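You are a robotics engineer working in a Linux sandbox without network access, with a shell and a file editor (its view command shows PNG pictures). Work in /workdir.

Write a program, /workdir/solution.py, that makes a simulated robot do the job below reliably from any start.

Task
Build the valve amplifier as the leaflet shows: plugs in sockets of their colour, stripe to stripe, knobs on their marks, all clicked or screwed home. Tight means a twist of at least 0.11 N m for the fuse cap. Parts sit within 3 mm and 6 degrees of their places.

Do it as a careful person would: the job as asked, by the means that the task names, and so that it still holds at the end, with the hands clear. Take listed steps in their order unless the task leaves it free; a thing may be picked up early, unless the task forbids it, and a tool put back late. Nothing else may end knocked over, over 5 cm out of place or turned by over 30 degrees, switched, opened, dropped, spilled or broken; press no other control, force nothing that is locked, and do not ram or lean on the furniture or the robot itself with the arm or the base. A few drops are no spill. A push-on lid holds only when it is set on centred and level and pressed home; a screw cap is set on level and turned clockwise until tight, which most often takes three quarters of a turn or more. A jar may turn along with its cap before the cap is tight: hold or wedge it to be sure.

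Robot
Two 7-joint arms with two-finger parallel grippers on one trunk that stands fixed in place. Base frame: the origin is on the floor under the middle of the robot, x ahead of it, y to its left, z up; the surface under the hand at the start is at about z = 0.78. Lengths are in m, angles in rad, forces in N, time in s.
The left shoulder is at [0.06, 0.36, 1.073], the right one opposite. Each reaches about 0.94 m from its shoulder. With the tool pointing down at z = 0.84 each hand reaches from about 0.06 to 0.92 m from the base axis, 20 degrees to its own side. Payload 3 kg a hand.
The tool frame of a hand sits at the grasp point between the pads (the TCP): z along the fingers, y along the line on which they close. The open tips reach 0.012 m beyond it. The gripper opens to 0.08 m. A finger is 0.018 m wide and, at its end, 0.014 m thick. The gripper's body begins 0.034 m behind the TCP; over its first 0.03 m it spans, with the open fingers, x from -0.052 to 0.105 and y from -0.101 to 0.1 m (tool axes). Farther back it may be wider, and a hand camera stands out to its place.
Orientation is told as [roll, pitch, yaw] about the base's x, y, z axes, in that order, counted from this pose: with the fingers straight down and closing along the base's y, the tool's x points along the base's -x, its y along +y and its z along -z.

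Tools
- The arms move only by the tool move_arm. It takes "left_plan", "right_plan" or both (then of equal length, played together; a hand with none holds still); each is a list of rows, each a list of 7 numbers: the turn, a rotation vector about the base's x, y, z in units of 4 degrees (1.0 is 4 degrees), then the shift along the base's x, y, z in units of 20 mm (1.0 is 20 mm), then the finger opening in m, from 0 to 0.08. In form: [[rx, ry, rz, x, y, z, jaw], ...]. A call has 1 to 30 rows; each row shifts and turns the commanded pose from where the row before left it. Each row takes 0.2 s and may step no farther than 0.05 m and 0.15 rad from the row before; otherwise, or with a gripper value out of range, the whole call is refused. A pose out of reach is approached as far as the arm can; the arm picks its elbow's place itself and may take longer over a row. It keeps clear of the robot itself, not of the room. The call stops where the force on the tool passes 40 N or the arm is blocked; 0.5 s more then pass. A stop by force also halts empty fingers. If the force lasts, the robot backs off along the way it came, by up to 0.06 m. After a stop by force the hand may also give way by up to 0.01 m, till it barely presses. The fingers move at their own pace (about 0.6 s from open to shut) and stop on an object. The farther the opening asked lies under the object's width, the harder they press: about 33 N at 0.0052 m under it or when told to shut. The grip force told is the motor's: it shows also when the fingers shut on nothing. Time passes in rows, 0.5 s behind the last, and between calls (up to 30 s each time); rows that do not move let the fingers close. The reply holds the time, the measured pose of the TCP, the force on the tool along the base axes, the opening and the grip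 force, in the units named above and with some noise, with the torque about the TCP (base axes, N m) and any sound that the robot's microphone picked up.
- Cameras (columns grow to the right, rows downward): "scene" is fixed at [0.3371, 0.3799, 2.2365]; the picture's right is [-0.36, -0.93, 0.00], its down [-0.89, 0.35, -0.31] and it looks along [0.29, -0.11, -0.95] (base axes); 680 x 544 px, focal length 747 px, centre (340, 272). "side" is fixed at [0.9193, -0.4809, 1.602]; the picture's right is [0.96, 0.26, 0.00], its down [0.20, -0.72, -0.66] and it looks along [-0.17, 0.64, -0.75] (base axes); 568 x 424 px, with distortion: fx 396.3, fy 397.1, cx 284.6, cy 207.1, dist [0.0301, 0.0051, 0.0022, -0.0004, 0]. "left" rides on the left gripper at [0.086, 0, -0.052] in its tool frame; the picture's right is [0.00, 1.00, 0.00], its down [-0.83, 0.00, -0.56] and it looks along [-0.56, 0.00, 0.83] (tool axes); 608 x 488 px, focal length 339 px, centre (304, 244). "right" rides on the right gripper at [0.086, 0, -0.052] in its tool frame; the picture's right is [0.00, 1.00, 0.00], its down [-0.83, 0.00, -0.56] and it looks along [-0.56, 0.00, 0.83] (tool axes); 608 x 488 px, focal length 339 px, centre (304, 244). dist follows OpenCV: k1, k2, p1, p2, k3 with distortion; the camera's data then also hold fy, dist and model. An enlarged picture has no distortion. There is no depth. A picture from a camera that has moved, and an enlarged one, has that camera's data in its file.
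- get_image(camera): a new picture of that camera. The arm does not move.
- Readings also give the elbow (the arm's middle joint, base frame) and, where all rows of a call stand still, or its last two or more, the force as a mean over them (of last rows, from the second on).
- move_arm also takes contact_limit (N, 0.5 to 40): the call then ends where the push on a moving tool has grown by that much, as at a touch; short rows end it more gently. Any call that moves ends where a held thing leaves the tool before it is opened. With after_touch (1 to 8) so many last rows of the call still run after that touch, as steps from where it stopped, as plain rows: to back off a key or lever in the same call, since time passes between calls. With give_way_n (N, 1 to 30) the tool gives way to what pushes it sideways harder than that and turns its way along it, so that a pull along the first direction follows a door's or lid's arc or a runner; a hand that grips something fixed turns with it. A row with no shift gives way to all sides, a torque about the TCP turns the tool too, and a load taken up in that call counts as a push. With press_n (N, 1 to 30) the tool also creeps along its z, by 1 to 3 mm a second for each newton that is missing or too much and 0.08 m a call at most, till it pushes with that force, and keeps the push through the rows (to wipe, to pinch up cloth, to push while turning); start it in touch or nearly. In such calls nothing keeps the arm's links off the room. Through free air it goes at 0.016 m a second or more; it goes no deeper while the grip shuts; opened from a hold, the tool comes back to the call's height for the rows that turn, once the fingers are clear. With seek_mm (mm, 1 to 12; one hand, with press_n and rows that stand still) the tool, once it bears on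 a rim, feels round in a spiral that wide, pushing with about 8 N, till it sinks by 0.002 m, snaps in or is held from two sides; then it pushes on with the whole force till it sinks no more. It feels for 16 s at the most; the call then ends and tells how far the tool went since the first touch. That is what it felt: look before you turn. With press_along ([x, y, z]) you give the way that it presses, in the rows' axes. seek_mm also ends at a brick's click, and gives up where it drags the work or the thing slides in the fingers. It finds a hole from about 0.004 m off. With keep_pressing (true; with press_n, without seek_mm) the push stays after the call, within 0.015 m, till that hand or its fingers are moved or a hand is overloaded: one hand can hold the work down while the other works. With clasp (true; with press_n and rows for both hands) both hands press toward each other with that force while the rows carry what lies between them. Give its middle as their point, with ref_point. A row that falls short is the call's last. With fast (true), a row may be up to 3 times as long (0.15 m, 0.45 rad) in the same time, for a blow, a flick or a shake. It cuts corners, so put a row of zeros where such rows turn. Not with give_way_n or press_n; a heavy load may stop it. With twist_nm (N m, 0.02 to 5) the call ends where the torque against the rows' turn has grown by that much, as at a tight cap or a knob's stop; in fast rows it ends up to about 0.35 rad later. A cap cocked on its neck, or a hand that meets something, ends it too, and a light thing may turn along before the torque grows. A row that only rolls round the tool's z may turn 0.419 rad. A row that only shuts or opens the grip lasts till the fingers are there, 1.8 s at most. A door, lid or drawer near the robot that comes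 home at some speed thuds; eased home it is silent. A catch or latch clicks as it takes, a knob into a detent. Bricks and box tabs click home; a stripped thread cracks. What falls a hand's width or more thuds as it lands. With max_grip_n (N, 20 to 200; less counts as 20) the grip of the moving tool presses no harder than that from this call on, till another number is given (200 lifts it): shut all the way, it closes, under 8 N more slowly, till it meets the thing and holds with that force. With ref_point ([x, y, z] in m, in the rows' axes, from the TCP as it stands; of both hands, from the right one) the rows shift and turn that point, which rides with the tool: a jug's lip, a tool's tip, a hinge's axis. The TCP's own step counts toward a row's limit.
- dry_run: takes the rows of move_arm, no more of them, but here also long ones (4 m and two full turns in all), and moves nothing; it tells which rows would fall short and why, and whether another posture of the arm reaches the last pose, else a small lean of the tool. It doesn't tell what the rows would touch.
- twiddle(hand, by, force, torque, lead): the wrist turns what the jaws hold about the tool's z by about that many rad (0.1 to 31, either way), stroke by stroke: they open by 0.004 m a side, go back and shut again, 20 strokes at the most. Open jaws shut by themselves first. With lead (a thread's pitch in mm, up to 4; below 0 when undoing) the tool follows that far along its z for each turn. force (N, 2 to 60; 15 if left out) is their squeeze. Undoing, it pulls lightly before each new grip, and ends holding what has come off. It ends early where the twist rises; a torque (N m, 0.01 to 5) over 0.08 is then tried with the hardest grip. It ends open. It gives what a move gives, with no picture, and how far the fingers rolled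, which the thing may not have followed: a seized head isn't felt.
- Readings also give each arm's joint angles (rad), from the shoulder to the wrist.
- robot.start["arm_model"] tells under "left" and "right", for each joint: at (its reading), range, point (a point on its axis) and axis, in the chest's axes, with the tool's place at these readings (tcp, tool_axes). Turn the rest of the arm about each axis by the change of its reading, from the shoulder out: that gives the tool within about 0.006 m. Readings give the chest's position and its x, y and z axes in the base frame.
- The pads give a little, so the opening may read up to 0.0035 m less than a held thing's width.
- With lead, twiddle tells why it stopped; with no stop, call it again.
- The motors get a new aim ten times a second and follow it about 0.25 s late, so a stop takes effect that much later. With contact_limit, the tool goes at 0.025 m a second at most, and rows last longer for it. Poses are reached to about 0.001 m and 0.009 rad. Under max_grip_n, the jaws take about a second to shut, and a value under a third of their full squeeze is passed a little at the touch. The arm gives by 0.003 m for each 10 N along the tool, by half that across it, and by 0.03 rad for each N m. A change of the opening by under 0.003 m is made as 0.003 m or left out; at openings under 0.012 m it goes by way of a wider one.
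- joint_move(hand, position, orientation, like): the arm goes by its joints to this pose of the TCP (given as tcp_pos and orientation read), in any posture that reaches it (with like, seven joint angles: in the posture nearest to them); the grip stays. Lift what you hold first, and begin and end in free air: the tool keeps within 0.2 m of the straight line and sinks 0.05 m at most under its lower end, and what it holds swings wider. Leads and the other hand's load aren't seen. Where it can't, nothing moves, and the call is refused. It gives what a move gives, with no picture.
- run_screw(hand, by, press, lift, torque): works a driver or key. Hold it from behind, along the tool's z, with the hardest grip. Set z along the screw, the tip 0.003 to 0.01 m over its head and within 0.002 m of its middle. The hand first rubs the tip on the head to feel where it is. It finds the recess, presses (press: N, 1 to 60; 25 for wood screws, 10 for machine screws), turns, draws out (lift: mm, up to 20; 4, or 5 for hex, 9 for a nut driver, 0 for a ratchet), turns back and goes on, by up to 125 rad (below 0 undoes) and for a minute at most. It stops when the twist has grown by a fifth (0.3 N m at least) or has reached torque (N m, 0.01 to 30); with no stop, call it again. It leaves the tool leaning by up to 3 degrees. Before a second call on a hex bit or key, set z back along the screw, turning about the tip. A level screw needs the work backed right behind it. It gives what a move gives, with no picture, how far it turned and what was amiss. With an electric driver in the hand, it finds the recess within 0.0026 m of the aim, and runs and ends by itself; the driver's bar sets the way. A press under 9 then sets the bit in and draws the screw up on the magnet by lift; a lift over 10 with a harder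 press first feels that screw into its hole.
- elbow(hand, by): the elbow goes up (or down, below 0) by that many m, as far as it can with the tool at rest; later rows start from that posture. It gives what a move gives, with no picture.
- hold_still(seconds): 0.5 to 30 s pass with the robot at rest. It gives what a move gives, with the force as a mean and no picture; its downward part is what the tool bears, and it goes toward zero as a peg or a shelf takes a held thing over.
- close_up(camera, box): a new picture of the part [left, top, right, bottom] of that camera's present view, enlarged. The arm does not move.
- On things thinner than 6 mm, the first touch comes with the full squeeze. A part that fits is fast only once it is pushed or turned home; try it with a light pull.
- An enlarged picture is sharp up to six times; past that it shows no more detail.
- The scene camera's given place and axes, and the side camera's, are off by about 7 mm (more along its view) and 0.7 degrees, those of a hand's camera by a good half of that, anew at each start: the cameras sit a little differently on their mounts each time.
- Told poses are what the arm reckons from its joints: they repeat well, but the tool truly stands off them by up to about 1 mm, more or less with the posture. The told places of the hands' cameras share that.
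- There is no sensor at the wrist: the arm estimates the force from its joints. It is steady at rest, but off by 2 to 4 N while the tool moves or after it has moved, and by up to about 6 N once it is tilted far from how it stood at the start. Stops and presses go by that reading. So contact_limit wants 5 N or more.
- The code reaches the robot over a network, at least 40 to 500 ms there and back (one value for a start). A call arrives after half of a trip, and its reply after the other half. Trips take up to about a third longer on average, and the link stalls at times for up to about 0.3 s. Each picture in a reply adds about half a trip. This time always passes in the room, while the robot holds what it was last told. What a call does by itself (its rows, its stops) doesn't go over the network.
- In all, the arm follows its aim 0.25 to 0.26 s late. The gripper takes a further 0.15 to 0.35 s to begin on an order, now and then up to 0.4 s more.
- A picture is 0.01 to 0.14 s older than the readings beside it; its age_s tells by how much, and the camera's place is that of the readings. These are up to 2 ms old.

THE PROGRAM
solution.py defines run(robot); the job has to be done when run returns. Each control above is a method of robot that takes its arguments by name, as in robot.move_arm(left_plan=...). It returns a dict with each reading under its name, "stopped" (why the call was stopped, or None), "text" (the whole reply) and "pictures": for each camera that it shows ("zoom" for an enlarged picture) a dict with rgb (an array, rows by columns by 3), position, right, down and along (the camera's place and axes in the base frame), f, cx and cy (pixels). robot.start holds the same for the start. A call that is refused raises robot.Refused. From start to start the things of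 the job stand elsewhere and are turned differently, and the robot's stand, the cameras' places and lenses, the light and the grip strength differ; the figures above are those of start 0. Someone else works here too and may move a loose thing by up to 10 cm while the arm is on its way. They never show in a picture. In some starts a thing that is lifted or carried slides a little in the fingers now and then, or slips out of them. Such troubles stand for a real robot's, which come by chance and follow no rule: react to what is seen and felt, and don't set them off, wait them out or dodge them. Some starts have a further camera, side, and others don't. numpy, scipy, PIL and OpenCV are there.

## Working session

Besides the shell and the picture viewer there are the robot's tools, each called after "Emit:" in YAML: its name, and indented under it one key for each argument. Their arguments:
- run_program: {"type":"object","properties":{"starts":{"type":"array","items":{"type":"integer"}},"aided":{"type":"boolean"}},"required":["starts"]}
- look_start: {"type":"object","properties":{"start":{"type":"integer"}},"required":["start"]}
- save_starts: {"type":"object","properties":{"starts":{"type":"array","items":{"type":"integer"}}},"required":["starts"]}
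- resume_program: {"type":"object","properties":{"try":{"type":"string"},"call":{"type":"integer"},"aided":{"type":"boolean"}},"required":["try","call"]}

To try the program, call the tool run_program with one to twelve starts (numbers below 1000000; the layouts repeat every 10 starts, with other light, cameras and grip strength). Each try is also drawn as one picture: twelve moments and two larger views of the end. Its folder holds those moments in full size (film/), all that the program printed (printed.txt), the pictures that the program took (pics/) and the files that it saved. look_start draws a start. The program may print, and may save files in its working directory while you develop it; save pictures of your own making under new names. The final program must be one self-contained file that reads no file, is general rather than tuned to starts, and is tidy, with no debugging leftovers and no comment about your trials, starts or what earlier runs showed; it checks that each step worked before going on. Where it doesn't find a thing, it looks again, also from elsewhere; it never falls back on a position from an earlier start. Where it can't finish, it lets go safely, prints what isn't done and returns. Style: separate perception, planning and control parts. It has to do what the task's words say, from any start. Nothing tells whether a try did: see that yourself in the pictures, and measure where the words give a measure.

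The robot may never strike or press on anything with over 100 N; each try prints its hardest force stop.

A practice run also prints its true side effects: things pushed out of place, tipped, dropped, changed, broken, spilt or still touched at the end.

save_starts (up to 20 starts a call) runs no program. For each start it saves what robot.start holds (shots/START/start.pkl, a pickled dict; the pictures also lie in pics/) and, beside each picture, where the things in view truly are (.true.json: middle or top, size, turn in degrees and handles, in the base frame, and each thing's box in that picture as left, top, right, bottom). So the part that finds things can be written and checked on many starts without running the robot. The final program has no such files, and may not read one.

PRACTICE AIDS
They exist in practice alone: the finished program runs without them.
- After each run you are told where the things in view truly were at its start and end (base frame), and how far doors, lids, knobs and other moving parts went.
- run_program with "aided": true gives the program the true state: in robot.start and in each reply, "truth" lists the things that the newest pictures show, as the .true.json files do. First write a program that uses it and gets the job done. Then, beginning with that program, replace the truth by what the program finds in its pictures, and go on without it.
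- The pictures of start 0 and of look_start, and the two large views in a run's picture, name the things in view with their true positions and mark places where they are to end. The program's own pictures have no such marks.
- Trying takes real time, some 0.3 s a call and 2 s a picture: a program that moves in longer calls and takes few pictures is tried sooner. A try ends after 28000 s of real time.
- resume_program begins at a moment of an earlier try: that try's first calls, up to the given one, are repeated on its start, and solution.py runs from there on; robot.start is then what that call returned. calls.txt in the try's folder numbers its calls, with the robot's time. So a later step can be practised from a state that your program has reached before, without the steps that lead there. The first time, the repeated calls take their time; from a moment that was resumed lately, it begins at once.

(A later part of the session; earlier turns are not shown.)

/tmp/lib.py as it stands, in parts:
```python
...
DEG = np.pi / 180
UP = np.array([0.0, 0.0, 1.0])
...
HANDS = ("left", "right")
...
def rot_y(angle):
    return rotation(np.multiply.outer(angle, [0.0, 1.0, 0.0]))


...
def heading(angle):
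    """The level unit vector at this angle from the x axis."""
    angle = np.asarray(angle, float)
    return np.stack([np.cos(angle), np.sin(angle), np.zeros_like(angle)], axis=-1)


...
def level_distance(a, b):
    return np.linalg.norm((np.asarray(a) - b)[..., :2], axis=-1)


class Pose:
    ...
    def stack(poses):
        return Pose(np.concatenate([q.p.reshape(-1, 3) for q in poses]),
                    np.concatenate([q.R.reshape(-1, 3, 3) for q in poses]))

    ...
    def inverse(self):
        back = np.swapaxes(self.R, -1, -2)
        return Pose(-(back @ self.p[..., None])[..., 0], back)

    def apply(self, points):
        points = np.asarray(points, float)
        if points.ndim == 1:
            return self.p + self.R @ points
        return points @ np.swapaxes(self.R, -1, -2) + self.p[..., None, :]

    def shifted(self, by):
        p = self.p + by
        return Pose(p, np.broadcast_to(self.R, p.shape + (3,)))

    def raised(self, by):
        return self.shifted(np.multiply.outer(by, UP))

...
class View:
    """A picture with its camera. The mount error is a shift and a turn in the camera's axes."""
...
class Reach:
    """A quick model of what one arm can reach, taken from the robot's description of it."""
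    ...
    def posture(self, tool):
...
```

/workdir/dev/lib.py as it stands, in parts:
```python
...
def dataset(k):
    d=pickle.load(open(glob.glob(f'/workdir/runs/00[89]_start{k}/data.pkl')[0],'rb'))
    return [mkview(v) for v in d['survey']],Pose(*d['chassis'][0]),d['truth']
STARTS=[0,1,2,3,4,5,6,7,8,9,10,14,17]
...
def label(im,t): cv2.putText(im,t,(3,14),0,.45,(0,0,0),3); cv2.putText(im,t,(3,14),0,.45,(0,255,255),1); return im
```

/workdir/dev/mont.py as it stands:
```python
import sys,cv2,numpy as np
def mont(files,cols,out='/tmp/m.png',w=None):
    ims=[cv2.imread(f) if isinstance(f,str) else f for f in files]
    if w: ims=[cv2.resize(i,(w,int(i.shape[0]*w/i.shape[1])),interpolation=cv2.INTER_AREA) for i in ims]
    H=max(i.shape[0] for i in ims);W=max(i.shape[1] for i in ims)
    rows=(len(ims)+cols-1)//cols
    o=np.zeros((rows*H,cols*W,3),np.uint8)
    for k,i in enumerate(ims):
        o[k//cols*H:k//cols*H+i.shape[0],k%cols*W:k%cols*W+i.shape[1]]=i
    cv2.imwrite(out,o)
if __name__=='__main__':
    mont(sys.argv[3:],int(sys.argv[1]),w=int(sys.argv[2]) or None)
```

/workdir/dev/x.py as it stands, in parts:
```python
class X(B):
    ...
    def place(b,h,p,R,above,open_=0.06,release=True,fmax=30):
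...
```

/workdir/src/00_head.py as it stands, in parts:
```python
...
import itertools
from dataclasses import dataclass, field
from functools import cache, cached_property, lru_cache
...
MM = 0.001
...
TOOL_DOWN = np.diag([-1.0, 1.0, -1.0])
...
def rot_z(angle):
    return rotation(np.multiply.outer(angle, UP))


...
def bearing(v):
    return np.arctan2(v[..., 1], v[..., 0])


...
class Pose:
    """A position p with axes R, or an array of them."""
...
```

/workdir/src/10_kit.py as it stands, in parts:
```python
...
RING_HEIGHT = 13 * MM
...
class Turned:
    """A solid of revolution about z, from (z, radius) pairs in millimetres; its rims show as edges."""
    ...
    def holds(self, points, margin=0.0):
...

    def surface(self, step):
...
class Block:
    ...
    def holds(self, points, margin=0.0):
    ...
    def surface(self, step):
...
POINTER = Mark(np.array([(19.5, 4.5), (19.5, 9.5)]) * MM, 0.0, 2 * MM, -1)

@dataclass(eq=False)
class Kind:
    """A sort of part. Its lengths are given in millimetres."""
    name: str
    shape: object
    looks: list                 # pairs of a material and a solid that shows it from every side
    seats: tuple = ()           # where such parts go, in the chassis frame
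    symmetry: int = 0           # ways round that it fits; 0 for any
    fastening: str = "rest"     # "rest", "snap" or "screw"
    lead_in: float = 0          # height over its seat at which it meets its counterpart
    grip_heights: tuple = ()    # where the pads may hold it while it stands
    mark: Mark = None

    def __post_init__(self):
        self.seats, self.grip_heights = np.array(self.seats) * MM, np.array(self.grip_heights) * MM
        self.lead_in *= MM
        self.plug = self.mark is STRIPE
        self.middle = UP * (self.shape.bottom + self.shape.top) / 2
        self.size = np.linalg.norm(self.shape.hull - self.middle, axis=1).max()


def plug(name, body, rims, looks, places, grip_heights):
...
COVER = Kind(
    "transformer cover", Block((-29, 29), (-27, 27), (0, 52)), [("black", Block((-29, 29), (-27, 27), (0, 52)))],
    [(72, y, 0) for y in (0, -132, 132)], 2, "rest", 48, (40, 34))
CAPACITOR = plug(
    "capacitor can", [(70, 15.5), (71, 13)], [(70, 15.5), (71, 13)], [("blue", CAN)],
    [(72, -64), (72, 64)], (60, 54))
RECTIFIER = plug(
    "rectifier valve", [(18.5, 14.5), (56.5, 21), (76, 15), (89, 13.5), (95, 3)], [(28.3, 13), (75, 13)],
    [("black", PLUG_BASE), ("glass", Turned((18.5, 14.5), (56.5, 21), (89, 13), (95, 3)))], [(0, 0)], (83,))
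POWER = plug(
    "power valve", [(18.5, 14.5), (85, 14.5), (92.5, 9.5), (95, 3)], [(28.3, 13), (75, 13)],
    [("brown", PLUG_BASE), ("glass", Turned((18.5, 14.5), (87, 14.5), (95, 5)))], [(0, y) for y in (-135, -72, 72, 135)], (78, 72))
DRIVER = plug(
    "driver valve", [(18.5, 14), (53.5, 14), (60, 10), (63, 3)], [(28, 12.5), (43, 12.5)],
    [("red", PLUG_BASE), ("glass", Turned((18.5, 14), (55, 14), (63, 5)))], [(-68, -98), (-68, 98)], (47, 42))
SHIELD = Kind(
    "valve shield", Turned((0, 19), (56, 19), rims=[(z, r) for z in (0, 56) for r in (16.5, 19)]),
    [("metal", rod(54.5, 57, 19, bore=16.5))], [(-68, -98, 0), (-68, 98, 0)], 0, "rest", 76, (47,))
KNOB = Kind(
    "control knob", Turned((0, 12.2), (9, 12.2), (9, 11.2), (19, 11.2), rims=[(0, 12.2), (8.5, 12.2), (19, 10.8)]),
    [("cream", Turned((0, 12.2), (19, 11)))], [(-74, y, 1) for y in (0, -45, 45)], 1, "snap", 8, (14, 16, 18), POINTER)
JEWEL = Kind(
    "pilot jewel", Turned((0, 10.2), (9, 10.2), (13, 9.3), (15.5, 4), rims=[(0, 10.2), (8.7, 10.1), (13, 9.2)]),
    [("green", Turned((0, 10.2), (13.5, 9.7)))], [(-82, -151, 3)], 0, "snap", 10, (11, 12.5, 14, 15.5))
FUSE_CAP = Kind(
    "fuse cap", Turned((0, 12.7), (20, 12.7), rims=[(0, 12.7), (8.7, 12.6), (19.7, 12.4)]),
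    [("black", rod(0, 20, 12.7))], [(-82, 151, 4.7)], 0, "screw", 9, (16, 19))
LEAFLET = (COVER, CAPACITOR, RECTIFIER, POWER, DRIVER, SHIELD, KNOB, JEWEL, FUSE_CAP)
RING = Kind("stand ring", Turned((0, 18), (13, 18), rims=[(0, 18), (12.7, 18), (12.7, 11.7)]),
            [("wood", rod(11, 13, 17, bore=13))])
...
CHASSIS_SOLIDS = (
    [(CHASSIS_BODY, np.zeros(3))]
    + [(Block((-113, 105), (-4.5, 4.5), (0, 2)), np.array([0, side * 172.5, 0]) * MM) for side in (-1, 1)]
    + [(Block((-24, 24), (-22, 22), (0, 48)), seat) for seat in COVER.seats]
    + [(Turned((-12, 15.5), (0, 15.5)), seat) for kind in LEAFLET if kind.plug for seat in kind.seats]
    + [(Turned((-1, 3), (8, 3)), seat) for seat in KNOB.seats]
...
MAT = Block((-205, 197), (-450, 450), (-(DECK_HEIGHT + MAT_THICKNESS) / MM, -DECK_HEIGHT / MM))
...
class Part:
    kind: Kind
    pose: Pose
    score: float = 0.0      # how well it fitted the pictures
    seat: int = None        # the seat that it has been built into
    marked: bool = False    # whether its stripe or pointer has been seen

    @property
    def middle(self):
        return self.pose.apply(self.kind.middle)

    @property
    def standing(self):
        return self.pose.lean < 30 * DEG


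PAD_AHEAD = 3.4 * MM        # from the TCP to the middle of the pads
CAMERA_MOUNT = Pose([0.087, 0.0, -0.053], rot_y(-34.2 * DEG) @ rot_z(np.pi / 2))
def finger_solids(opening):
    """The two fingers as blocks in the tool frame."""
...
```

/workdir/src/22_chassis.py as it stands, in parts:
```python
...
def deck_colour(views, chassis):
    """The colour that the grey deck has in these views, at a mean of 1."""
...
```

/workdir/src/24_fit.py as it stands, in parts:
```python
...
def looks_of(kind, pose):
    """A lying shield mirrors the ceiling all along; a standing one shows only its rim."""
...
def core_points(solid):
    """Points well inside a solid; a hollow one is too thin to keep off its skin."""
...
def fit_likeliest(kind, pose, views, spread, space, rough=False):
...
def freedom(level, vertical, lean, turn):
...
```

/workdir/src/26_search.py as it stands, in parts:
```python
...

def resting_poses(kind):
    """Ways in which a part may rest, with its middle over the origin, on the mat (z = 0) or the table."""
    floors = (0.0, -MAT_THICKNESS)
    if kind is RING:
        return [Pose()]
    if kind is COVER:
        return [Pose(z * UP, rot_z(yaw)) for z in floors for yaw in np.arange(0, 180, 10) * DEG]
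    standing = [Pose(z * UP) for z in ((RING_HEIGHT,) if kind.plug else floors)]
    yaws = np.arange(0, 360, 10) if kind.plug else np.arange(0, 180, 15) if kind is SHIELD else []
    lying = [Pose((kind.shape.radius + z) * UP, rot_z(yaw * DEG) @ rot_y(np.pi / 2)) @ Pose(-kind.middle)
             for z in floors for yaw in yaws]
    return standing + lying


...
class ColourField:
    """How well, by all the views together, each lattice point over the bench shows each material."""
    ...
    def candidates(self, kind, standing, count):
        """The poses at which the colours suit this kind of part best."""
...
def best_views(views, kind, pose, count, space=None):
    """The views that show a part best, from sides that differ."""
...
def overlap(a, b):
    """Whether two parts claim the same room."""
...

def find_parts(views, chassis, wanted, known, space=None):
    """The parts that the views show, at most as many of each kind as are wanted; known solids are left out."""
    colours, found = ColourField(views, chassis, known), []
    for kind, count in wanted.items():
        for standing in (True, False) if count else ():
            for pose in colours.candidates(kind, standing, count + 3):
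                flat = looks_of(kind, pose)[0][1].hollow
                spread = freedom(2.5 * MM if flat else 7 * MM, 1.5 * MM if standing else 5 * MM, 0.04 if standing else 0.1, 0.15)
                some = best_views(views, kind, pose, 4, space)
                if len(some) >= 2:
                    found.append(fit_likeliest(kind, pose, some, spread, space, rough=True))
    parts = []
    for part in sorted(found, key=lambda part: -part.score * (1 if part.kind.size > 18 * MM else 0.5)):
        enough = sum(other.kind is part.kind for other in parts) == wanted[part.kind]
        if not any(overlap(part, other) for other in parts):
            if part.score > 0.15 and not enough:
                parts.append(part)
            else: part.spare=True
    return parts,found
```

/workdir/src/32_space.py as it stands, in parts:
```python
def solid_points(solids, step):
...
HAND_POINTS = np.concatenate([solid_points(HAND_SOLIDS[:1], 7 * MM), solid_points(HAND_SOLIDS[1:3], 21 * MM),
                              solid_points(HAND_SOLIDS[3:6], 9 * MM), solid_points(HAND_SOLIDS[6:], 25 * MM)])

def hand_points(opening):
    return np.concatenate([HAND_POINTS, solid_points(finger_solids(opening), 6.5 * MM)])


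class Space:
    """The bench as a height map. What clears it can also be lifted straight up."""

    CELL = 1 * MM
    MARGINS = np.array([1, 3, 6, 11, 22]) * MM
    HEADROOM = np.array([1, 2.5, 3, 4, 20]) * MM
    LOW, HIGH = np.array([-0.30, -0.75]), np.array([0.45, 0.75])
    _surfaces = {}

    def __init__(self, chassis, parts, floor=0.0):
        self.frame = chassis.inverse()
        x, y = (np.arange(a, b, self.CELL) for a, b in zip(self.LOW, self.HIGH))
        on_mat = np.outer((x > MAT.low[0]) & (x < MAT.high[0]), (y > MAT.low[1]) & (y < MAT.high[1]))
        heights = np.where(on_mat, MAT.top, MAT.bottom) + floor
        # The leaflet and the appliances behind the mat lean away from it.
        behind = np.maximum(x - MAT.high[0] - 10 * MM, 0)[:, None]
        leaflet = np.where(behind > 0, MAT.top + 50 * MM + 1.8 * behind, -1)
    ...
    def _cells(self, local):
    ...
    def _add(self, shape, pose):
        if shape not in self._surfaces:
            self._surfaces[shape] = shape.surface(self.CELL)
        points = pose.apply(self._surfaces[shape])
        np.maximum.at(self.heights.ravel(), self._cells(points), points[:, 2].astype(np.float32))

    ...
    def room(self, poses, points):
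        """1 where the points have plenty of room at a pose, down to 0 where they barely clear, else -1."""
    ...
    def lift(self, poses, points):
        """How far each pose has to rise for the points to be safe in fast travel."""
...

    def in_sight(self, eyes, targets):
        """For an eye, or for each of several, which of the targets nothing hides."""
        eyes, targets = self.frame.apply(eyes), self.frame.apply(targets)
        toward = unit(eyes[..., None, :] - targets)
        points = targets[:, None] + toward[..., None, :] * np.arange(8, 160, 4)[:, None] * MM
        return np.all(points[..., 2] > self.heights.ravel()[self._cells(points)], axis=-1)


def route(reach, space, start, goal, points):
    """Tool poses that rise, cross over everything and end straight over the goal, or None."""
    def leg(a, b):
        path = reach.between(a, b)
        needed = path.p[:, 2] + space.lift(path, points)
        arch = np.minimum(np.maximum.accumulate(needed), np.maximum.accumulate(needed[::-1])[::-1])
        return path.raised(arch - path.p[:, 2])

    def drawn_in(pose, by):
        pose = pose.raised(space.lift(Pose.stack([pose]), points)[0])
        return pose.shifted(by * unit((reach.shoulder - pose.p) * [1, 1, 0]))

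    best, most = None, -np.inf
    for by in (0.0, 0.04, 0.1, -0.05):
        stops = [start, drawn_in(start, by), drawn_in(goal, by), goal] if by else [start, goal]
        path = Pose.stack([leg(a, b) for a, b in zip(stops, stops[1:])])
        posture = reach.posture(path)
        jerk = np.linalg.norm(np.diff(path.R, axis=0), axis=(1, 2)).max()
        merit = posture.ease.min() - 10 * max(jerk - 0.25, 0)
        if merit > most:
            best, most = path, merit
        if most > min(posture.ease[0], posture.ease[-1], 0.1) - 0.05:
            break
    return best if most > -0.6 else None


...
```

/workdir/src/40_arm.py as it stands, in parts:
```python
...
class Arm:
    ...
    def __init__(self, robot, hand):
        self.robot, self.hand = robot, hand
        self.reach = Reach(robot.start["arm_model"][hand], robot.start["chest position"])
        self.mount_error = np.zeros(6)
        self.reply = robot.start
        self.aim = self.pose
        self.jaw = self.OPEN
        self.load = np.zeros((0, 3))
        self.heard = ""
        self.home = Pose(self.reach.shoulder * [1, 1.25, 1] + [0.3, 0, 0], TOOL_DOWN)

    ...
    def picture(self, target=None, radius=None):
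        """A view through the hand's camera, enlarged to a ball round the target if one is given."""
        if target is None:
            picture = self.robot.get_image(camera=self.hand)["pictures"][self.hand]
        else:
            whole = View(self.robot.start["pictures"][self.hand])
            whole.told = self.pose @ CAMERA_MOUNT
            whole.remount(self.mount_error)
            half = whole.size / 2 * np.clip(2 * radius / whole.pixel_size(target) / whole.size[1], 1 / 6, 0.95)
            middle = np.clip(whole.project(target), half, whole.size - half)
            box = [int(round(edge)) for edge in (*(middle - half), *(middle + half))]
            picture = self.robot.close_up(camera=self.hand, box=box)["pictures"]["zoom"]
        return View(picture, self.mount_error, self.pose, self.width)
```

View /workdir/start0/pics/000_scene.png

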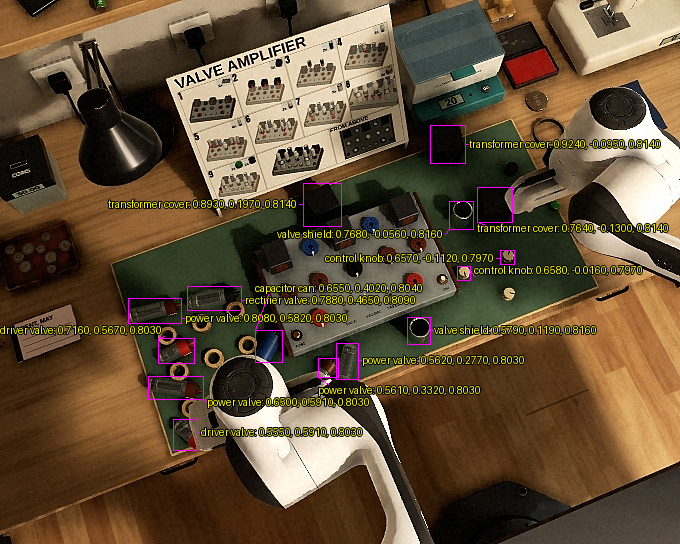

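View /workdir/start0/pics/000_left.png

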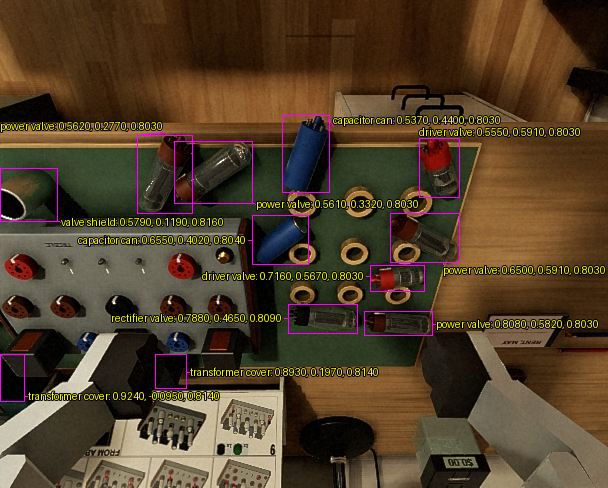

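```bash
cd /workdir && ls runs; for r in 005 006 007 011 012; do echo == $r; cut -c1-330 runs/${r}_*/printed.txt | head -24; done
```

```text
002_start0
003_start0
004_start0
005_start0
006_start2
007_start2
008_start0
009_start1
009_start10
009_start14
009_start17
009_start2
009_start3
009_start4
009_start5
009_start6
009_start7
009_start8
009_start9
010_start9
011_start9
012_start9
013_start9
== 005
go 3.7 [0.6205, 0.1997, 1.0] [0.002, 0.003, 0.002] [-1.4, 1.6, 0.7] [-0.2, -0.06, 0.01] None
zero 4.5 [0.6205, 0.1997, 1.0001] [0.0, 0.002, 0.002] [-1.3, 1.6, 0.1] [-0.19, -0.04, 0.03] None
zero 5.3 [0.6205, 0.1997, 1.0001] [0.0, 0.002, 0.002] [-1.2, 1.5, 0.1] [-0.19, -0.03, 0.03] None
zero 6.2 [0.6205, 0.1997, 1.0001] [0.0, 0.002, 0.002] [-1.2, 1.6, 0.1] [-0.2, -0.03, 0.03] None
x+.3 7.0 [0.6205, 0.1997, 1.0001] [0.0, 0.002, 0.002] [-1.2, 1.6, 0.1] [-0.2, -0.04, 0.03] None
x+.3 7.9 [0.6205, 0.1997, 1.0001] [0.0, 0.002, 0.002] [-1.2, 1.6, 0.1] [-0.19, -0.03, 0.03] None
x+.3 8.7 [0.6216, 0.1994, 0.9998] [0.0, 0.002, 0.002] [-1.3, 1.6, 0.3] [-0.16, -0.11, 0.11] None
x+.3 9.6 [0.6215, 0.1995, 0.9998] [0.0, 0.002, 0.002] [-1.3, 1.6, 0.3] [-0.17, -0.11, 0.11] None
x+.3 10.4 [0.6215, 0.1995, 0.9998] [0.0, 0.002, 0.002] [-1.3, 1.6, 0.3] [-0.16, -0.11, 0.11] None
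x-.3 11.2 [0.6215, 0.1995, 0.9998] [0.0, 0.002, 0.002] [-1.3, 1.6, 0.3] [-0.17, -0.11, 0.11] None
x-.3 12.1 [0.6215, 0.1995, 0.9998] [0.0, 0.002, 0.002] [-1.3, 1.6, 0.2] [-0.17, -0.11, 0.11] None
x-.3 12.9 [0.6215, 0.1995, 0.9998] [0.0, 0.002, 0.002] [-1.4, 1.6, 0.3] [-0.16, -0.12, 0.1] None
x-.3 13.8 [0.6205, 0.1998, 1.0003] [0.0, 0.002, 0.002] [-1.1, 1.4, 0.0] [-0.12, -0.13, 0.11] None
x-.3 14.6 [0.6206, 0.1998, 1.0002] [0.0, 0.002, 0.002] [-1.1, 1.4, 0.0] [-0.12, -0.12, 0.11] None
y+.5 15.4 [0.6206, 0.1998, 1.0002] [0.0, 0.002, 0.002] [-1.1, 1.4, -0.1] [-0.11, -0.13, 0.12] None
y+.5 16.3 [0.6206, 0.1998, 1.0002] [0.0, 0.002, 0.002] [-1.1, 1.4, -0.1] [-0.12, -0.13, 0.11] None
y+.5 17.1 [0.62, 0.2013, 1.0001] [0.0, 0.002, 0.0] [-1.1, 1.0, 0.0] [0.0, -0.12, 0.15] None
y+.5 18.0 [0.6205, 0.2011, 0.9999] [0.0, 0.002, 0.0] [-0.8, 1.0, 0.3] [-0.03, -0.1, 0.12] None
z-5 18.8 [0.6203, 0.2011, 0.9951] [0.0, 0.002, 0.002] [-0.3, -0.4, 0.8] [0.03, -0.06, 0.05] None
z-5 19.7 [0.6206, 0.2013, 0.9901] [0.0, 0.002, 0.002] [-0.5, 0.4, 0.8] [-0.13, 0.04, 0.11] None
z-5 20.5 [0.6205, 0.2012, 0.9859] [0.0, 0.002, 0.002] [-0.4, 0.8, 0.1] [-0.07, -0.01, 0.17] None
z-5 21.4 [0.6206, 0.2012, 0.9806] [0.0, 0.002, 0.002] [-1.2, 0.6, -0.4] [-0.1, -0.1, 0.16] None
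ry+.0035 22.2 [0.6206, 0.2012, 0.9807] [0.0, 0.002, 0.002] [-1.3, 0.6, -0.4] [-0.1, -0.1, 0.17] None
ry+.0035 23.0 [0.6206, 0.2012, 0.9805] [0.003, 0.01, 0.002] [-1.4, 0.6, -0.9] [-0.14, -0.04, 0.15] None
== 006
grip 7.0 [0.6768, 0.385, 0.8632] [1.2, 2.0, 0.0] [-0.32, 0.1, 0.22] 0.031 35.6 None []
STOP stopped in row 5 (left hand): the force on the tool passed its limit at 42 N (the readings are from after the stop); the commanded pose is now the measured one
pre 13.8 [0.8099, 0.2556, 0.942] [0.2, 1.9, 2.7] [-0.3, -0.05, 0.11] 0.031 35.1 stopped in row 5 (left hand): the force on the tool passed its limit at 42 N (the readings are from after the stop); the commanded pose is now the measured one ['stops so far: 1, the hardest at 42 N', 'stopped in row 5 (left hand): the force on the t
goal [0.8056 0.2535 0.9086]
   [ 4.2  1.9 33.4] [0.4, 3.0, 4.5]  stops so far: 1, the hardest at 42 N
   [ 4.3  2.  33.4] [-1.0, 2.3, 7.5]  stops so far: 1, the hardest at 42 N
   [ 4.1  2.  33.4] [0.6, 1.9, 10.2]  stops so far: 1, the hardest at 42 N
   [ 4.4  2.  33.4] [-1.6, 2.4, 13.2]  stops so far: 1, the hardest at 42 N
   [ 4.2  2.  33.4] [-0.7, 2.3, 15.7]  stops so far: 1, the hardest at 42 N
   [ 4.7  1.9 33.4] [-3.4, 2.9, 18.9]  stops so far: 1, the hardest at 42 N
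   [ 4.7  1.8 33.4] [-2.6, 4.0, 21.4]  stops so far: 1, the hardest at 42 N
   [ 4.8  1.9 33.4] [-3.3, 3.2, 24.0]  stops so far: 1, the hardest at 42 N
   [ 5.3  1.6 33.4] [-2.6, 4.0, 26.9]  stops so far: 1, the hardest at 42 N
   [ 5.5  1.7 33.4] [-2.5, 3.1, 29.8]  stops so far: 1, the hardest at 42 N
relax 24.2 [0.8111, 0.2551, 0.942] [0.9, 3.3, 19.2] [-0.18, 0.03, 0.13] 0.031 35.1 None ['stops so far: 1, the hardest at 42 N']
[([0.886, 0.178, 0.829], 80.0, 180), ([0.571, 0.32, 0.804], -72.0, 90)]
grip 35.1 [0.7526, 0.3854, 0.8801] [0.8, 1.5, 0.5] [-0.28, -0.12, 0.16] 0.0347 35.0 None ['stops so far: 1, the hardest at 42 N']
pre 41.1 [0.7338, 0.1894, 0.9403] [0.0, 1.4, -0.7] [-0.15, -0.15, 0.24] 0.0347 34.7 None ['stops so far: 1, the hardest at 42 N']
goal [0.7336 0.1895 0.9246]
   [ 0.2  0.1 13. ] [0.6, 1.5, -0.5]  stops so far: 1, the hardest at 42 N
   [ 0.3  0.  11.6] [0.7, 1.4, -0.4]  stops so far: 1, the hardest at 42 N
   [0.5 0.1 9.3] [1.2, 1.1, -0.8]  stops so far: 1, the hardest at 42 N
   [0.2 0.2 7. ] [1.3, 1.0, -1.3]  stops so far: 1, the hardest at 42 N
   [ 0.5 -0.1  5.5] [1.4, 0.9, -1.0]  stops so far: 1, the hardest at 42 N
== 007
grip [0.6767, 0.3848, 0.8632] [0.8, 1.7, 0.0] [-0.22, 0.01, 0.2] 0.031 35.6
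13.0:0 10.3:1 6.6:-1 4.3:1 1.0:1 0.9:5 0.8:10 0.8:13 0.7:17 -0.2:21 heard: snap -0.2:26 -0.2:30 [ 0.5  0.7 -0.2]
[([0.806, 0.204, 0.876], -90.0, 0), ([0.571, 0.32, 0.804], -72.0, 90)]
grip [0.7518, 0.3852, 0.8796] [0.5, 1.6, 0.6] [-0.06, -0.02, 0.04] 0.035 35.1
13.1:0 10.4:1 9.0:3 6.8:5 5.7:8 5.2:11 4.6:15 3.9:18 0.3:18 heard: snap 0.3:22 0.3:27 0.3:32 [ 2.  -0.6  0.3]
[([0.736, 0.14, 0.888], -86.0, 2)]
grip [0.6574, -0.1619, 0.8054] [0.4, -1.4, 4.1] [0.23, 0.05, 0.21] 0.0228 34.8
8.5:2 5.2:2 4.1:6 4.0:10 3.8:14 2.7:19 heard: snap 2.6:24 2.5:29 1.1:32 [0.8 1.  1.1]
[([0.675, -0.117, 0.797], -4.0, 0), ([0.66, 0.095, 0.844], -90.0, 0)]
grip [0.5662, -0.1198, 0.8302] [1.0, -2.0, 0.4] [0.08, 0.12, 0.16] 0.0541 34.9
49.2:-2 46.0:-2 43.3:-1 39.6:-1 36.7:1 33.9:2 30.9:2 27.8:0 24.9:-0 22.3:-0 18.6:-1 16.2:-1 13.2:-2 9.9:-1 7.1:-1 3.9:0 1.6:0 1.5:4 1.3:6 1.2:12 1.2:16 1.0:19 0.9:24 0.9:28 0.8:31 [1.1 1.  0.8]
[([0.922, -0.154, 0.814], -40.0, 0), ([0.807, 0.009, 0.86], 90.0, 0), ([0.895, 0.245, 0.814], -62.0, 0)]
grip [0.6175, -0.3006, 0.8352] [-0.2, -0.8, -0.3] [0.01, -0.03, 0.27] 0.0386 35.2
14.6:1 10.9:1 9.2:1 5.9:1 3.0:1 1.4:4 1.4:7 1.3:12 1.4:16 1.4:22 1.3:27 1.3:32 [1.4 0.6 1.3]
[([0.735, -0.085, 0.816], 92.0, 0), ([0.668, 0.042, 0.862], -45.0, 0)]
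== 011
grip [ 0.6103 -0.0929  0.8005] [ 1.4 -0.6  0. ] [0.07, 0.09, 0.04] 0.0187 33.2
862.1:0 860.2:-1 858.0:-1 856.9:2 853.6:1 853.4:2 851.2:2 851.0:5 851.0:8 850.9:10 850.7:13 850.6:16 849.6:20 849.6:22 849.5:25 849.5:28 849.5:31
grip [0.5802 0.1888 0.8067] [ 0.6 -1.8  0.7] [0.1, -0.2, 0.01] 0.0241 32.5
869.7:0 868.8:1 867.6:2 867.7:2 866.4:0 865.2:2 865.1:4 862.4:1 862.4:1 862.4:3 862.4:5 862.4:7
0 [0.6528 0.4409 0.8623] [-5.1  2.2  7.4] [-0.26, -0.39, 0.0] 0.0239 32.8
1 [0.6528 0.4407 0.8622] [-1.7 -1.5  7.5] [0.07, 0.13, 0.09] 0.0239 33.5
2 [0.6527 0.4404 0.8622] [-4.2  0.7  5.8] [0.05, -0.25, 0.07] 0.0239 32.6
3 [0.6526 0.4402 0.8621] [-3.3 -0.1  7.3] [-0.01, -0.02, 0.24] 0.0239 33.0
4 [0.6525 0.44   0.862 ] [-3.9  0.4  6.4] [-0.16, -0.24, -0.06] 0.0239 32.8
5 [0.6524 0.4399 0.862 ] [-5.8 -0.9  6.1] [0.28, -0.2, -0.02] 0.0239 32.7
6 [0.6524 0.4396 0.8616] [-7.4 -1.4  6.7] [0.17, -0.23, 0.03] 0.0239 33.2
7 [0.6521 0.4395 0.8616] [-5.8 -1.2  7.6] [-0.01, -0.06, -0.12] 0.0239 32.8
8 [0.6519 0.4395 0.8615] [-7.1 -1.4  8.2] [0.08, -0.22, 0.01] 0.0239 33.4
9 [0.6514 0.4395 0.8619] [-8.3 -3.   8.3] [0.16, -0.33, 0.08] 0.0239 32.4
10 [0.6512 0.4396 0.8618] [-9.2 -0.8  6.9] [-0.02, -0.19, -0.04] 0.0239 32.5
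11 [0.651  0.4398 0.8617] [-7.8  0.3  5. ] [0.03, -0.17, -0.1] 0.0239 33.1
tw [0.6517 0.4404 0.8592] [-0.5 -2.4 -0.2] [0.32, -0.21, -0.13] 0.0382 0.0 fingers rolled: 7.994 strokes: 4
tw [0.6517 0.44   0.8569] [-1.2 -1.4 -0.1] [0.12, -0.16, -0.13] 0.0382 0.0 fingers rolled: 7.226 strokes: 5 stopped: the twist at the wrist rose to the torque asked for
== 012
grip [ 0.61   -0.0931  0.8016] [ 2.   0.1 -0.4] [-0.02, 0.03, -0.11] 0.0187 33.1
856.5:-0 854.7:-0 852.6:-0 851.8:2 851.7:5 851.7:8 851.6:12 851.5:15 851.4:18 851.3:20 849.9:21 heard: snap 849.8:25 849.8:28 849.8:31
pull 849.8:-4 849.9:-8 849.9:-11 849.9:-16 859.6:-2 heard: pop 860.2:-2 860.9:-3 862.1:-3 864.3:-3 865.2:-3 867.3:-3 868.2:-3 870.9:-2 871.6:-2
870.2:-2 867.9:-1 866.1:-0 863.7:0 861.7:0 859.5:-0 857.4:1 855.4:0 854.1:0 851.7:1 851.5:4 851.4:6 851.4:9 851.3:12 851.2:16 851.1:18 849.7:22 heard: snap 849.6:24 849.6:28 849.5:31
grip [0.7539 0.0438 0.8353] [ 1.2 -2.9 -0.4] [0.15, 0.07, -0.11] 0.0 22.6
Traceback (most recent call last):
  File "solution.py", line 965, in run
    g=Pose(ch.apply([-.068,-.098,.047]),TOOL_DOWN); R.travel(space,g.raised(.1)); R.line(g.raised(.010)); creep(R,34); pull(R,6); creep(R,4)
                                                    ~~~~~~~~^^^^^^^^^^^^^^^^^^^^
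  File "solution.py", line 901, in travel
    raise Setback(f"the {self.hand} arm finds no way")
<run_path>.Setback: the right arm finds no way
```

```bash
cd /workdir && python - <<'E'
import re
def sub(f,a,b,n=1):
    s=open(f).read(); assert a in s,(f,a); open(f,'w').write(s.replace(a,b) if n==0 else s.replace(a,b,n))
k='src/10_kit.py'
sub(k,"# where the pads may hold it while it stands","# where the pads may hold it, the best first")
sub(k,'"rest", 48, (40, 34))','"rest", 48, (40, 34, 12))')
sub(k,'[(72, -64), (72, 64)], (60, 54))','[(72, -64), (72, 64)], (60, 52, 44, 36, 24, 10))')
sub(k,'[(0, 0)], (83,))','[(0, 0)], (84, 56.5, 10))')
sub(k,'(78, 72))','(76, 68, 60, 50, 40, 28, 10))')
sub(k,'(47, 42))','(46, 39, 32, 10))')
sub(k,'"rest", 76, (47,))','"rest", 76, (46, 38, 28))')
sub(k,'(14, 16, 18), POINTER','(14, 5), POINTER')
sub(k,'(11, 12.5, 14, 15.5))','(11, 4))')
sub(k,'(16, 19))','(16, 5))')
sub(k,'''    score: float = 0.0      # how well it fitted the pictures
''','''    score: float = 0.0      # how well it fitted the pictures
    doubt: float = SIGHTED  # how far it may be from that pose
''')
sub(k,'''@dataclass(eq=False)
class Part:''','''MEASURED, SIGHTED, DISTURBED = 0.5 * MM, 2.5 * MM, 7 * MM


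@dataclass(eq=False, frozen=True)
class Part:''')
sub(k,'''        self.size = np.linalg.norm(self.shape.hull - self.middle, axis=1).max()
''','''        self.size = np.linalg.norm(self.shape.hull - self.middle, axis=1).max()
        self.width = np.ptp(self.shape.hull[:, 0])
''')
sub('src/00_head.py','from dataclasses import dataclass, field','from dataclasses import dataclass, replace')
sub('src/40_arm.py','self.mount_error = np.zeros(6)','self.mount_error, self.white = np.zeros(6), np.ones(3)')
sub('src/40_arm.py','View(picture, self.mount_error, self.pose, self.width)','View(picture, self.mount_error, self.white, self.pose, self.width)')
E
cd dev && python - <<'E'
from lib import *
for k in STARTS:
    d=pickle.load(open(glob.glob(f'/workdir/runs/00[89]_start{k}/data.pkl')[0],'rb'))
    (a,A),(b,B)=d['chassis']; print(k,a,((b-a)/MM).round(1),round(bearing(A[:,0])/MM,1),round(bearing(B[:,0])/MM,1))
t=time.time(); ch=Pose(a,A); sp=Space(ch,[]); print(time.time()-t); t=time.time(); sp=Space(ch,[]); print(time.time()-t,len(HAND_POINTS),len(hand_points(.04)))
T=Pose(np.tile(a,(360,1)),rot_z(np.arange(360.))@TOOL_DOWN)
t=time.time(); sp.room(T,hand_points(.04)); print(time.time()-t)
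s=pickle.load(open('/workdir/shots/0/start.pkl','rb')); r=Reach(s['arm_model']['left'],s['chest position'])
t=time.time(); r.posture(T); print(time.time()-t); t=time.time(); r.posture(T[:36]); print(time.time()-t); print(vars(r))
E
```

```text
0 [0.7336 0.1896 0.8338] [0.5 0.  0.5] 5.2 -1.5
1 [0.7334 0.1396 0.8335] [0.4 0.2 1. ] -0.2 -0.1
2 [0.7342 0.1402 0.8339] [ 0.4 -0.6  0.3] 0.3 -1.3
3 [0.7343 0.04   0.8342] [-0.2  0.2  0. ] -0.1 0.5
4 [ 0.7341 -0.0103  0.8341] [0.1 0.3 0. ] 0.5 0.7
5 [ 0.7344 -0.0101  0.834 ] [-0.3 -0.5 -0.1] 0.1 0.0
6 [0.7345 0.0911 0.8339] [ 0.3 -1.2  0.4] 0.8 -0.4
7 [0.7844 0.04   0.8348] [-0.3 -0.4 -0.5] -0.2 -0.5
8 [0.734  0.1398 0.8347] [-0.1  1.3  0.4] 0.3 0.6
9 [0.734  0.289  0.8347] [ 1.1  0.4 -0.3] -0.4 -1.5
10 [0.7335 0.1912 0.8343] [ 0.6 -1.2 -0.2] 2.7 -0.4
14 [ 0.7343 -0.0097  0.834 ] [0.2 0.7 1.1] -0.4 1.1
17 [0.7838 0.0403 0.8342] [ 0.  -0.3  0.1] -0.3 0.4
0.10027384757995605
0.07753348350524902 1496 2200
0.029403209686279297
0.0013997554779052734
0.0006220340728759766
{'shoulder': array([0.06  , 0.3599, 1.0729]), 'upper': np.float64(0.3266035670350218), 'fore': np.float64(0.3927605504630015), 'crank': np.float64(0.21168374098156362), 'offset': np.float64(0.0880133834000755), 'length': np.float64(0.20709839290171064), 'sense': np.float64(1.0), 'roll_range': [-3.64774, 2.07694]}
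```

```bash
cd /workdir && cat > src/34_plan.py <<'E'
class Bench:
    """What is known about the chassis, the parts and the stand rings."""

    def __init__(self, chassis):
        self.chassis, self.parts = chassis, []
        self.spaces = lru_cache(4)(Space)

    def space(self, *without, floor=0.0):
        return self.spaces(self.chassis, tuple(part for part in self.parts if part not in without), floor)

    def swap(self, old, new):
        self.parts = [part for part in self.parts if part is not old] + ([new] if new else [])
        return new

    def loose(self, *kinds):
        return [part for part in self.parts if part.seat is None and part.kind in kinds]

    def missing(self, kind):
        return len(kind.seats) - sum(part.kind is kind for part in self.parts)

    def free_seats(self, kind):
        taken = [part.seat for part in self.parts if part.kind is kind]
        return [seat for seat in range(len(kind.seats)) if seat not in taken]

    def seat_pose(self, kind, seat):
        return self.chassis @ Pose(kind.seats[seat])

    def neighbours(self, part, gap):
        """The loose parts of the kit that come nearer to this one than the gap, the nearest first."""
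        def distance(other):
            points = [some.pose.apply(np.linspace(0, 2 * some.kind.middle, 9)) for some in (part, other)]
            return level_distance(points[0][:, None], points[1]).min() - part.kind.shape.radius - other.kind.shape.radius

        return sorted((other for other in self.loose(*LEAFLET) if other is not part and distance(other) < gap), key=distance)


@dataclass
class Move:
    """One hand takes a part and sets it down again."""
    part: Part
    hand: str
    grip: Pose              # the tool in the part's frame
    goal: Pose
    cost: float
    seat: int = None
    ring: Part = None


def cheapest(moves):
    return min(filter(None, moves), key=lambda move: move.cost, default=None)


LEAST_GAP = 3.2 * MM        # between a part and each open finger


@cache
def gripping_points(kind, gap=LEAST_GAP):
    """The hand, with the fingers both on a part and open."""
    return np.concatenate([hand_points(kind.width + 2 * gap), solid_points(finger_solids(kind.width)[:2], 6.5 * MM)])


@cache
def grip_styles(kind):
    """Tool poses in a part's frame that pinch it along its y axis, and their costs."""
    tilt, rank, shallow = (a.ravel() for a in np.meshgrid(
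        np.arange(-170, 181, 10) * DEG, range(len(kind.grip_heights)), np.array([0, 2.5, 5]) * MM))
    axes = rot_y(tilt) @ TOOL_DOWN
    grips = Pose(np.outer(kind.grip_heights[rank], UP) - (PAD_AHEAD + shallow)[:, None] * axes[..., 2], axes)
    clear = ~kind.shape.holds(grips.apply(HAND_POINTS), 4 * MM).any(axis=1)
    return grips[clear], (0.08 * rank + 0.02 * (shallow / MM) ** 2)[clear]


def tilt_cost(tools):
    tilt = np.pi - tools.lean
    return np.where(tilt < 72 * DEG, 0.25 * tilt + 0.5 * tilt ** 2, np.inf)


class Planner:
    """Chooses the next move: straight to a seat if it can, else by way of a resting place."""

    WRIST = Turned((-110, 40), (-70, 90), (0, 110)).surface(35 * MM)
    WRIST_DEPTH = 0.10      # tall things stand behind the chassis, so the wrist keeps in front of this
    DETOUR = 0.6            # the cost of setting a part down on the way

    def __init__(self, bench, reaches):
        self.bench, self.reaches = bench, reaches
        self.random, self.whim = np.random.default_rng(0), 0.0

    def costs(self, hand, space, kind, tools):
        """How awkward it is to hold a part with the tool at these poses; infinite where it cannot be done."""
        posture = self.reaches[hand].posture(tools)
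        ease = np.minimum(posture.ease, self.reaches[hand].posture(tools.raised(0.1)).ease)
        depth = (space.frame @ tools).apply(-0.25 * UP)[:, 0]
        slope = abs(tools.R[:, 2, 1])
        costs = tilt_cost(tools) + 0.8 * (1 - ease) + 2 * slope + self.whim * self.random.random(len(tools))
        costs[(ease < 0) | (depth > self.WRIST_DEPTH) | (slope > 0.4)] = np.inf
        some = np.isfinite(costs)
        room = space.room(tools[some], gripping_points(kind))
        room[space.lift(Pose().shifted(posture.wrist[some]), self.WRIST) > 0] = -1
        costs[some] += np.where(room > 0, 1.2 * (1 - room), np.inf)
        return costs

    def moves(self, part, goals, space, seating=False):
        """For each goal the best move that brings the part there, or None. Goals may be turned about their axes."""
        kind, best = part.kind, [None] * len(goals)
        if not goals or space.covers(part):
            return best
        goals = Pose.stack(goals)
        turns = np.arange(0, 360, 90 if kind is COVER else 10) * DEG
        picking = turns + (0 if part.standing or kind is COVER else bearing(part.pose.R[2]))
        askew = 1 - np.cos(kind.symmetry * (turns - picking[:, None]))
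        askew = np.where(askew < 1e-3, 0, np.inf) if seating else 0.2 * askew * part.standing
        styles, costs = grip_styles(kind)
        costs = costs + seating * tilt_cost(styles) * (100 if kind.fastening == "screw" else 1)
        bounds = costs + sum(np.min([tilt_cost(pose @ Pose(R=rot_z(turn)) @ styles) for turn in some], axis=0)
                             for pose, some in ((part.pose, picking), (goals[0], turns)))
        for style, hand in itertools.product(np.argsort(bounds), HANDS):
            if bounds[style] > (cheapest(best).cost if any(best) else 5):
                break
            grips = Pose(R=rot_z(picking)) @ styles[style]
            at_pick = costs[style] + self.costs(hand, space, kind, part.pose @ grips)[:, None] + askew
            useful = np.flatnonzero(np.isfinite(at_pick.min(axis=0)))
            if not len(useful):
                continue
            tools = goals[:, None] @ (Pose(R=rot_z(turns[useful])) @ styles[style])
            totals = at_pick.min(axis=0)[useful] + self.costs(hand, space, kind, Pose.stack([tools])).reshape(len(goals), -1)
            for goal, (turn, cost) in enumerate(zip(totals.argmin(axis=1), totals.min(axis=1))):
                if cost < (best[goal].cost if best[goal] else np.inf):
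                    grip = grips[at_pick[:, useful[turn]].argmin()]
                    move = Move(part, hand, grip, tools[goal, turn] @ grip.inverse(), cost)
                    best[goal] = move if self.can_carry(move, space) else best[goal]
        return best

    def can_carry(self, move, space):
        points = np.concatenate([hand_points(move.part.kind.width)[::3], load_points(move.part.kind, move.grip)])
        return route(self.reaches[move.hand], space, move.part.pose @ move.grip, move.goal @ move.grip, points) is not None

    def seating(self, part, space):
        seats = self.bench.free_seats(part.kind)[:1 if part.kind is KNOB else None]
        moves = self.moves(part, [self.bench.seat_pose(part.kind, seat) for seat in seats], space, seating=True)
        return cheapest(replace(move, seat=seat) for move, seat in zip(moves, seats) if move)

    def rests(self, part, space, standing, away_from=None):
        """Moves that stand a plug in a free ring, or that stand or lay a part on the bare mat."""
        kind = part.kind
        if standing and kind.plug:
            rings = [ring for ring in self.bench.loose(RING) if space.is_free(ring.pose.p + RING_HEIGHT * UP, kind.shape.radius)]
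            places = [(Pose(ring.pose.p + RING_HEIGHT * UP, self.bench.chassis.R), ring) for ring in rings]
        elif standing:
            places = [(spot, None) for spot in space.bare_spots(kind.shape.radius + 20 * MM, 8)]
        else:
            places = [(spot @ lying_pose(kind, yaw * DEG), None)
                      for spot in space.bare_spots(kind.size + 15 * MM, 3) for yaw in range(0, 360, 45)]
        places = [(goal, ring) for goal, ring in places if not away_from or level_distance(goal.p, away_from.middle) > 0.13]
        moves = self.moves(part, [goal for goal, _ in places], space)
        return sorted((replace(move, ring=ring) for move, (_, ring) in zip(moves, places) if move), key=lambda move: move.cost)

    def detour(self, part, space, standing, onward):
        """The best move to a resting place, counting the cost of going on from there."""
        options = [(move, onward(replace(part, pose=move.goal))) for move in self.rests(part, space, standing)[:6]]
        return cheapest(replace(move, cost=move.cost + self.DETOUR + after.cost) for move, after in options if after)

    def advance(self, part, space):
        """The best move that brings a part nearer to its seat, or None."""
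        def seating(rested):
            turns = (0, 90, 180, 270) if part.kind.mark and not (part.standing and part.marked) else (0,)
            options = (self.seating(replace(rested, pose=rested.pose @ Pose(R=rot_z(turn * DEG))), space) for turn in turns)
            return next(filter(None, options), None)

        def standing_up(rested):
            return cheapest(self.rests(rested, space, True))

        direct = seating(part) if part.standing else None
        if direct and direct.cost < 2 * self.DETOUR:
            return replace(direct, part=part)
        move = cheapest([direct, self.detour(part, space, True, seating)])
        if not move and not part.standing:
            move = self.detour(part, space, False, standing_up)
        return move and replace(move, part=part)

    def clear_away(self, other, part):
        space = self.bench.space(other)
        return cheapest(self.rests(other, space, True, part)) or cheapest(self.rests(other, space, False, part))

    def next_move(self, kind):
        """A move for a part of this kind, or for one that is in the way; None if there is none."""
        parts = self.bench.loose(kind)
        move = cheapest(self.advance(part, self.bench.space(part)) for part in parts)
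        pairs = [] if move else [(other, part) for part in parts for other in self.bench.neighbours(part, 0.1)]
        pairs.sort(key=lambda pair: self.advance(pair[1], self.bench.space(*pair)) is None)
        return move or next(filter(None, itertools.starmap(self.clear_away, pairs)), None)

    def opening(self, space, kind, tool):
        """The widest useful opening for which the fingers have room."""
        gaps = [gap for gap in (9 * MM, 7 * MM, 5 * MM) if space.room(Pose.stack([tool]), gripping_points(kind, gap))[0] >= 0.5]
        return min(kind.width + 2 * max(gaps, default=LEAST_GAP), FULL_OPENING)

    def stroke(self, hand, space, kind, tool):
        """Where a clockwise stroke about the tool's axis should begin, and how far it may turn."""
        turns = np.arange(-40, 41, 2) * DEG
        tools = tool @ Pose(R=rot_z(turns)).shifted(np.zeros((len(turns), 3)))
        free = (space.room(tools, gripping_points(kind, 7 * MM)) >= 0.5) & (self.reaches[hand].posture(tools).ease > 0)
        stretches = ndimage.label(free | (abs(turns) < 3 * DEG))[0]
        first, last = np.flatnonzero(stretches == stretches[len(turns) // 2])[[0, -1]]
        spare = max(last - first - 18, 0) // 2
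        return tools[first + spare], min(turns[last - spare] - turns[first + spare], 36 * DEG)


E
python - <<'E'
def sub(f,a,b,n=1):
    s=open(f).read(); assert a in s,(f,a); open(f,'w').write(s.replace(a,b) if n==0 else s.replace(a,b,n))
f='/workdir/src/32_space.py'
sub(f,'''    return np.concatenate([HAND_POINTS, solid_points(finger_solids(opening), 6.5 * MM)])
''','''    return np.concatenate([HAND_POINTS, solid_points(finger_solids(opening), 6.5 * MM)])


@cache
def skin(shape, step):
    return shape.surface(step)


def load_points(kind, grip):
    return grip.inverse().apply(skin(kind.shape, 10 * MM))
''')
sub(f,'def hand_points(opening)','@lru_cache(50)\ndef hand_points(opening)')
sub(f,'''    _surfaces = {}
''','')
sub(f,'''        if shape not in self._surfaces:
            self._surfaces[shape] = shape.surface(self.CELL)
        points = pose.apply(self._surfaces[shape])
''','''        points = pose.apply(skin(shape, self.CELL))
''')
sub(f,'''    def in_sight(self''','''    def covers(self, part):
        """Whether something lies over a part, so that it cannot be lifted."""
        points = part.pose.apply(core_points(part.kind.shape))
        points = self.frame.apply(points[points[:, 2] > part.middle[2]])
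        return np.any(self.heights.ravel()[self._cells(points)] > points[:, 2] + 6 * MM)

    def is_free(self, place, radius):
        """Whether a disc at this place would have nothing on it."""
        disc = np.multiply.outer(np.linspace(0, radius, 5), heading(np.arange(24) * 15 * DEG)).reshape(-1, 3)
        return self.gaps(Pose().shifted([place]), disc, slice(2, 3))[0, 0] > -2 * MM

    def bare_spots(self, radius, count):
        """Places on the mat, well apart, that have at least this much free room all round."""
        room = cv2.distanceTransform((abs(self.heights - MAT.top) < 1 * MM).astype(np.uint8), cv2.DIST_L2, 5) * self.CELL
        spots = []
        while len(spots) < count and room.max() > radius:
            row, column = np.unravel_index(np.argmax(room), room.shape)
            spots.append(self.frame.inverse() @ Pose([*(self.LOW + self.CELL * np.array([row, column])), MAT.top]))
            cv2.circle(room, (int(column), int(row)), round(0.1 / self.CELL), 0, cv2.FILLED)
        return spots

    def in_sight(self''')
sub(f,'''        merit = posture.ease.min() - 10 * max(jerk - 0.25, 0)
''','''        if min(posture.ease[[0, -1]]) < -0.25:
            return None
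        merit = posture.ease.min() - 10 * max(jerk - 0.25, 0)
''')
sub('/workdir/src/10_kit.py','PAD_AHEAD = 3.4','FULL_OPENING = 80 * MM\nPAD_AHEAD = 3.4')
f='/workdir/src/26_search.py'
sub(f,'''def resting_poses(kind):''','''def lying_pose(kind, yaw):
    """A part on its side, with its middle over the origin."""
    return Pose(kind.width / 2 * UP, rot_z(yaw) @ rot_y(np.pi / 2)) @ Pose(-kind.middle)


def resting_poses(kind):''')
sub(f,'''    lying = [Pose((kind.shape.radius + z) * UP, rot_z(yaw * DEG) @ rot_y(np.pi / 2)) @ Pose(-kind.middle)
             for z in floors for yaw in yaws]
    return standing + lying
''','''    return standing + [lying_pose(kind, yaw * DEG).raised(z) for z in floors for yaw in yaws]
''')
s=open(f).read()
s=s[:s.index('def find_parts')]+'''def find_parts(views, chassis, wanted, known, space):
    """What may be parts of the wanted kinds and numbers, the likeliest first; known solids are left out."""
    colours, found = ColourField(views, chassis, known), []
    for kind, count in wanted.items():
        for standing in (True, False) if count else ():
            for pose in colours.candidates(kind, standing, count + 3):
                flat = looks_of(kind, pose)[0][1].hollow
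                spread = freedom(2.5 * MM if flat else 7 * MM, 1.5 * MM if standing else 5 * MM, 0.04 if standing else 0.1, 0.15)
                some = best_views(views, kind, pose, 4, space)
                if len(some) >= 2:
                    found.append(fit_likeliest(kind, pose, some, spread, space, rough=True))
    return sorted(found, key=credit, reverse=True)


def credit(part):
    """A small part also fits into a corner of a large one, and any pale patch is like a lying shield."""
    return part.score * (0.5 if part.kind.size < 18 * MM or part.kind is SHIELD and not part.standing else 1)


'''
open(f,'w').write(s)
E
cat > dev/mkbench.py <<'E'
from lib import *
out={}
for st in STARTS:
    V,ch,T=dataset(st)
    for vs in (V[:6],V[6:]):
        w=deck_colour(vs,ch)
        for v in vs: v.white=w
    want={**{k:len(k.seats) for k in LEAFLET},RING:9}
    found=find_parts(V,ch,want,[(s,ch@Pose(p)) for s,p in CHASSIS_SOLIDS],Space(ch,[]))
    parts=[]
    for q in found:
        if q.score>.2 and sum(p.kind is q.kind for p in parts)<want[q.kind] and not any(overlap(q,p) for p in parts): parts.append(q)
    parts+=[Part(RING,Pose([*q.pose.p[:2],ch.p[2]+MAT.top])) for q in parts if q.kind.plug and q.standing]
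    out[st]=((ch.p,ch.R),[(q.kind.name,q.pose.p,q.pose.R,q.score) for q in parts]); print(st,len(parts),flush=True)
pickle.dump(out,open('/workdir/dev/benches.pkl','wb'))
E
cd dev && time python mkbench.py
```

```text
0 28
1 28
2 28
3 28
4 28
5 28
6 28
7 27
8 27
9 28
10 28
14 28
17 27
real	2m16.212s
user	2m26.988s
sys	0m6.004s
```

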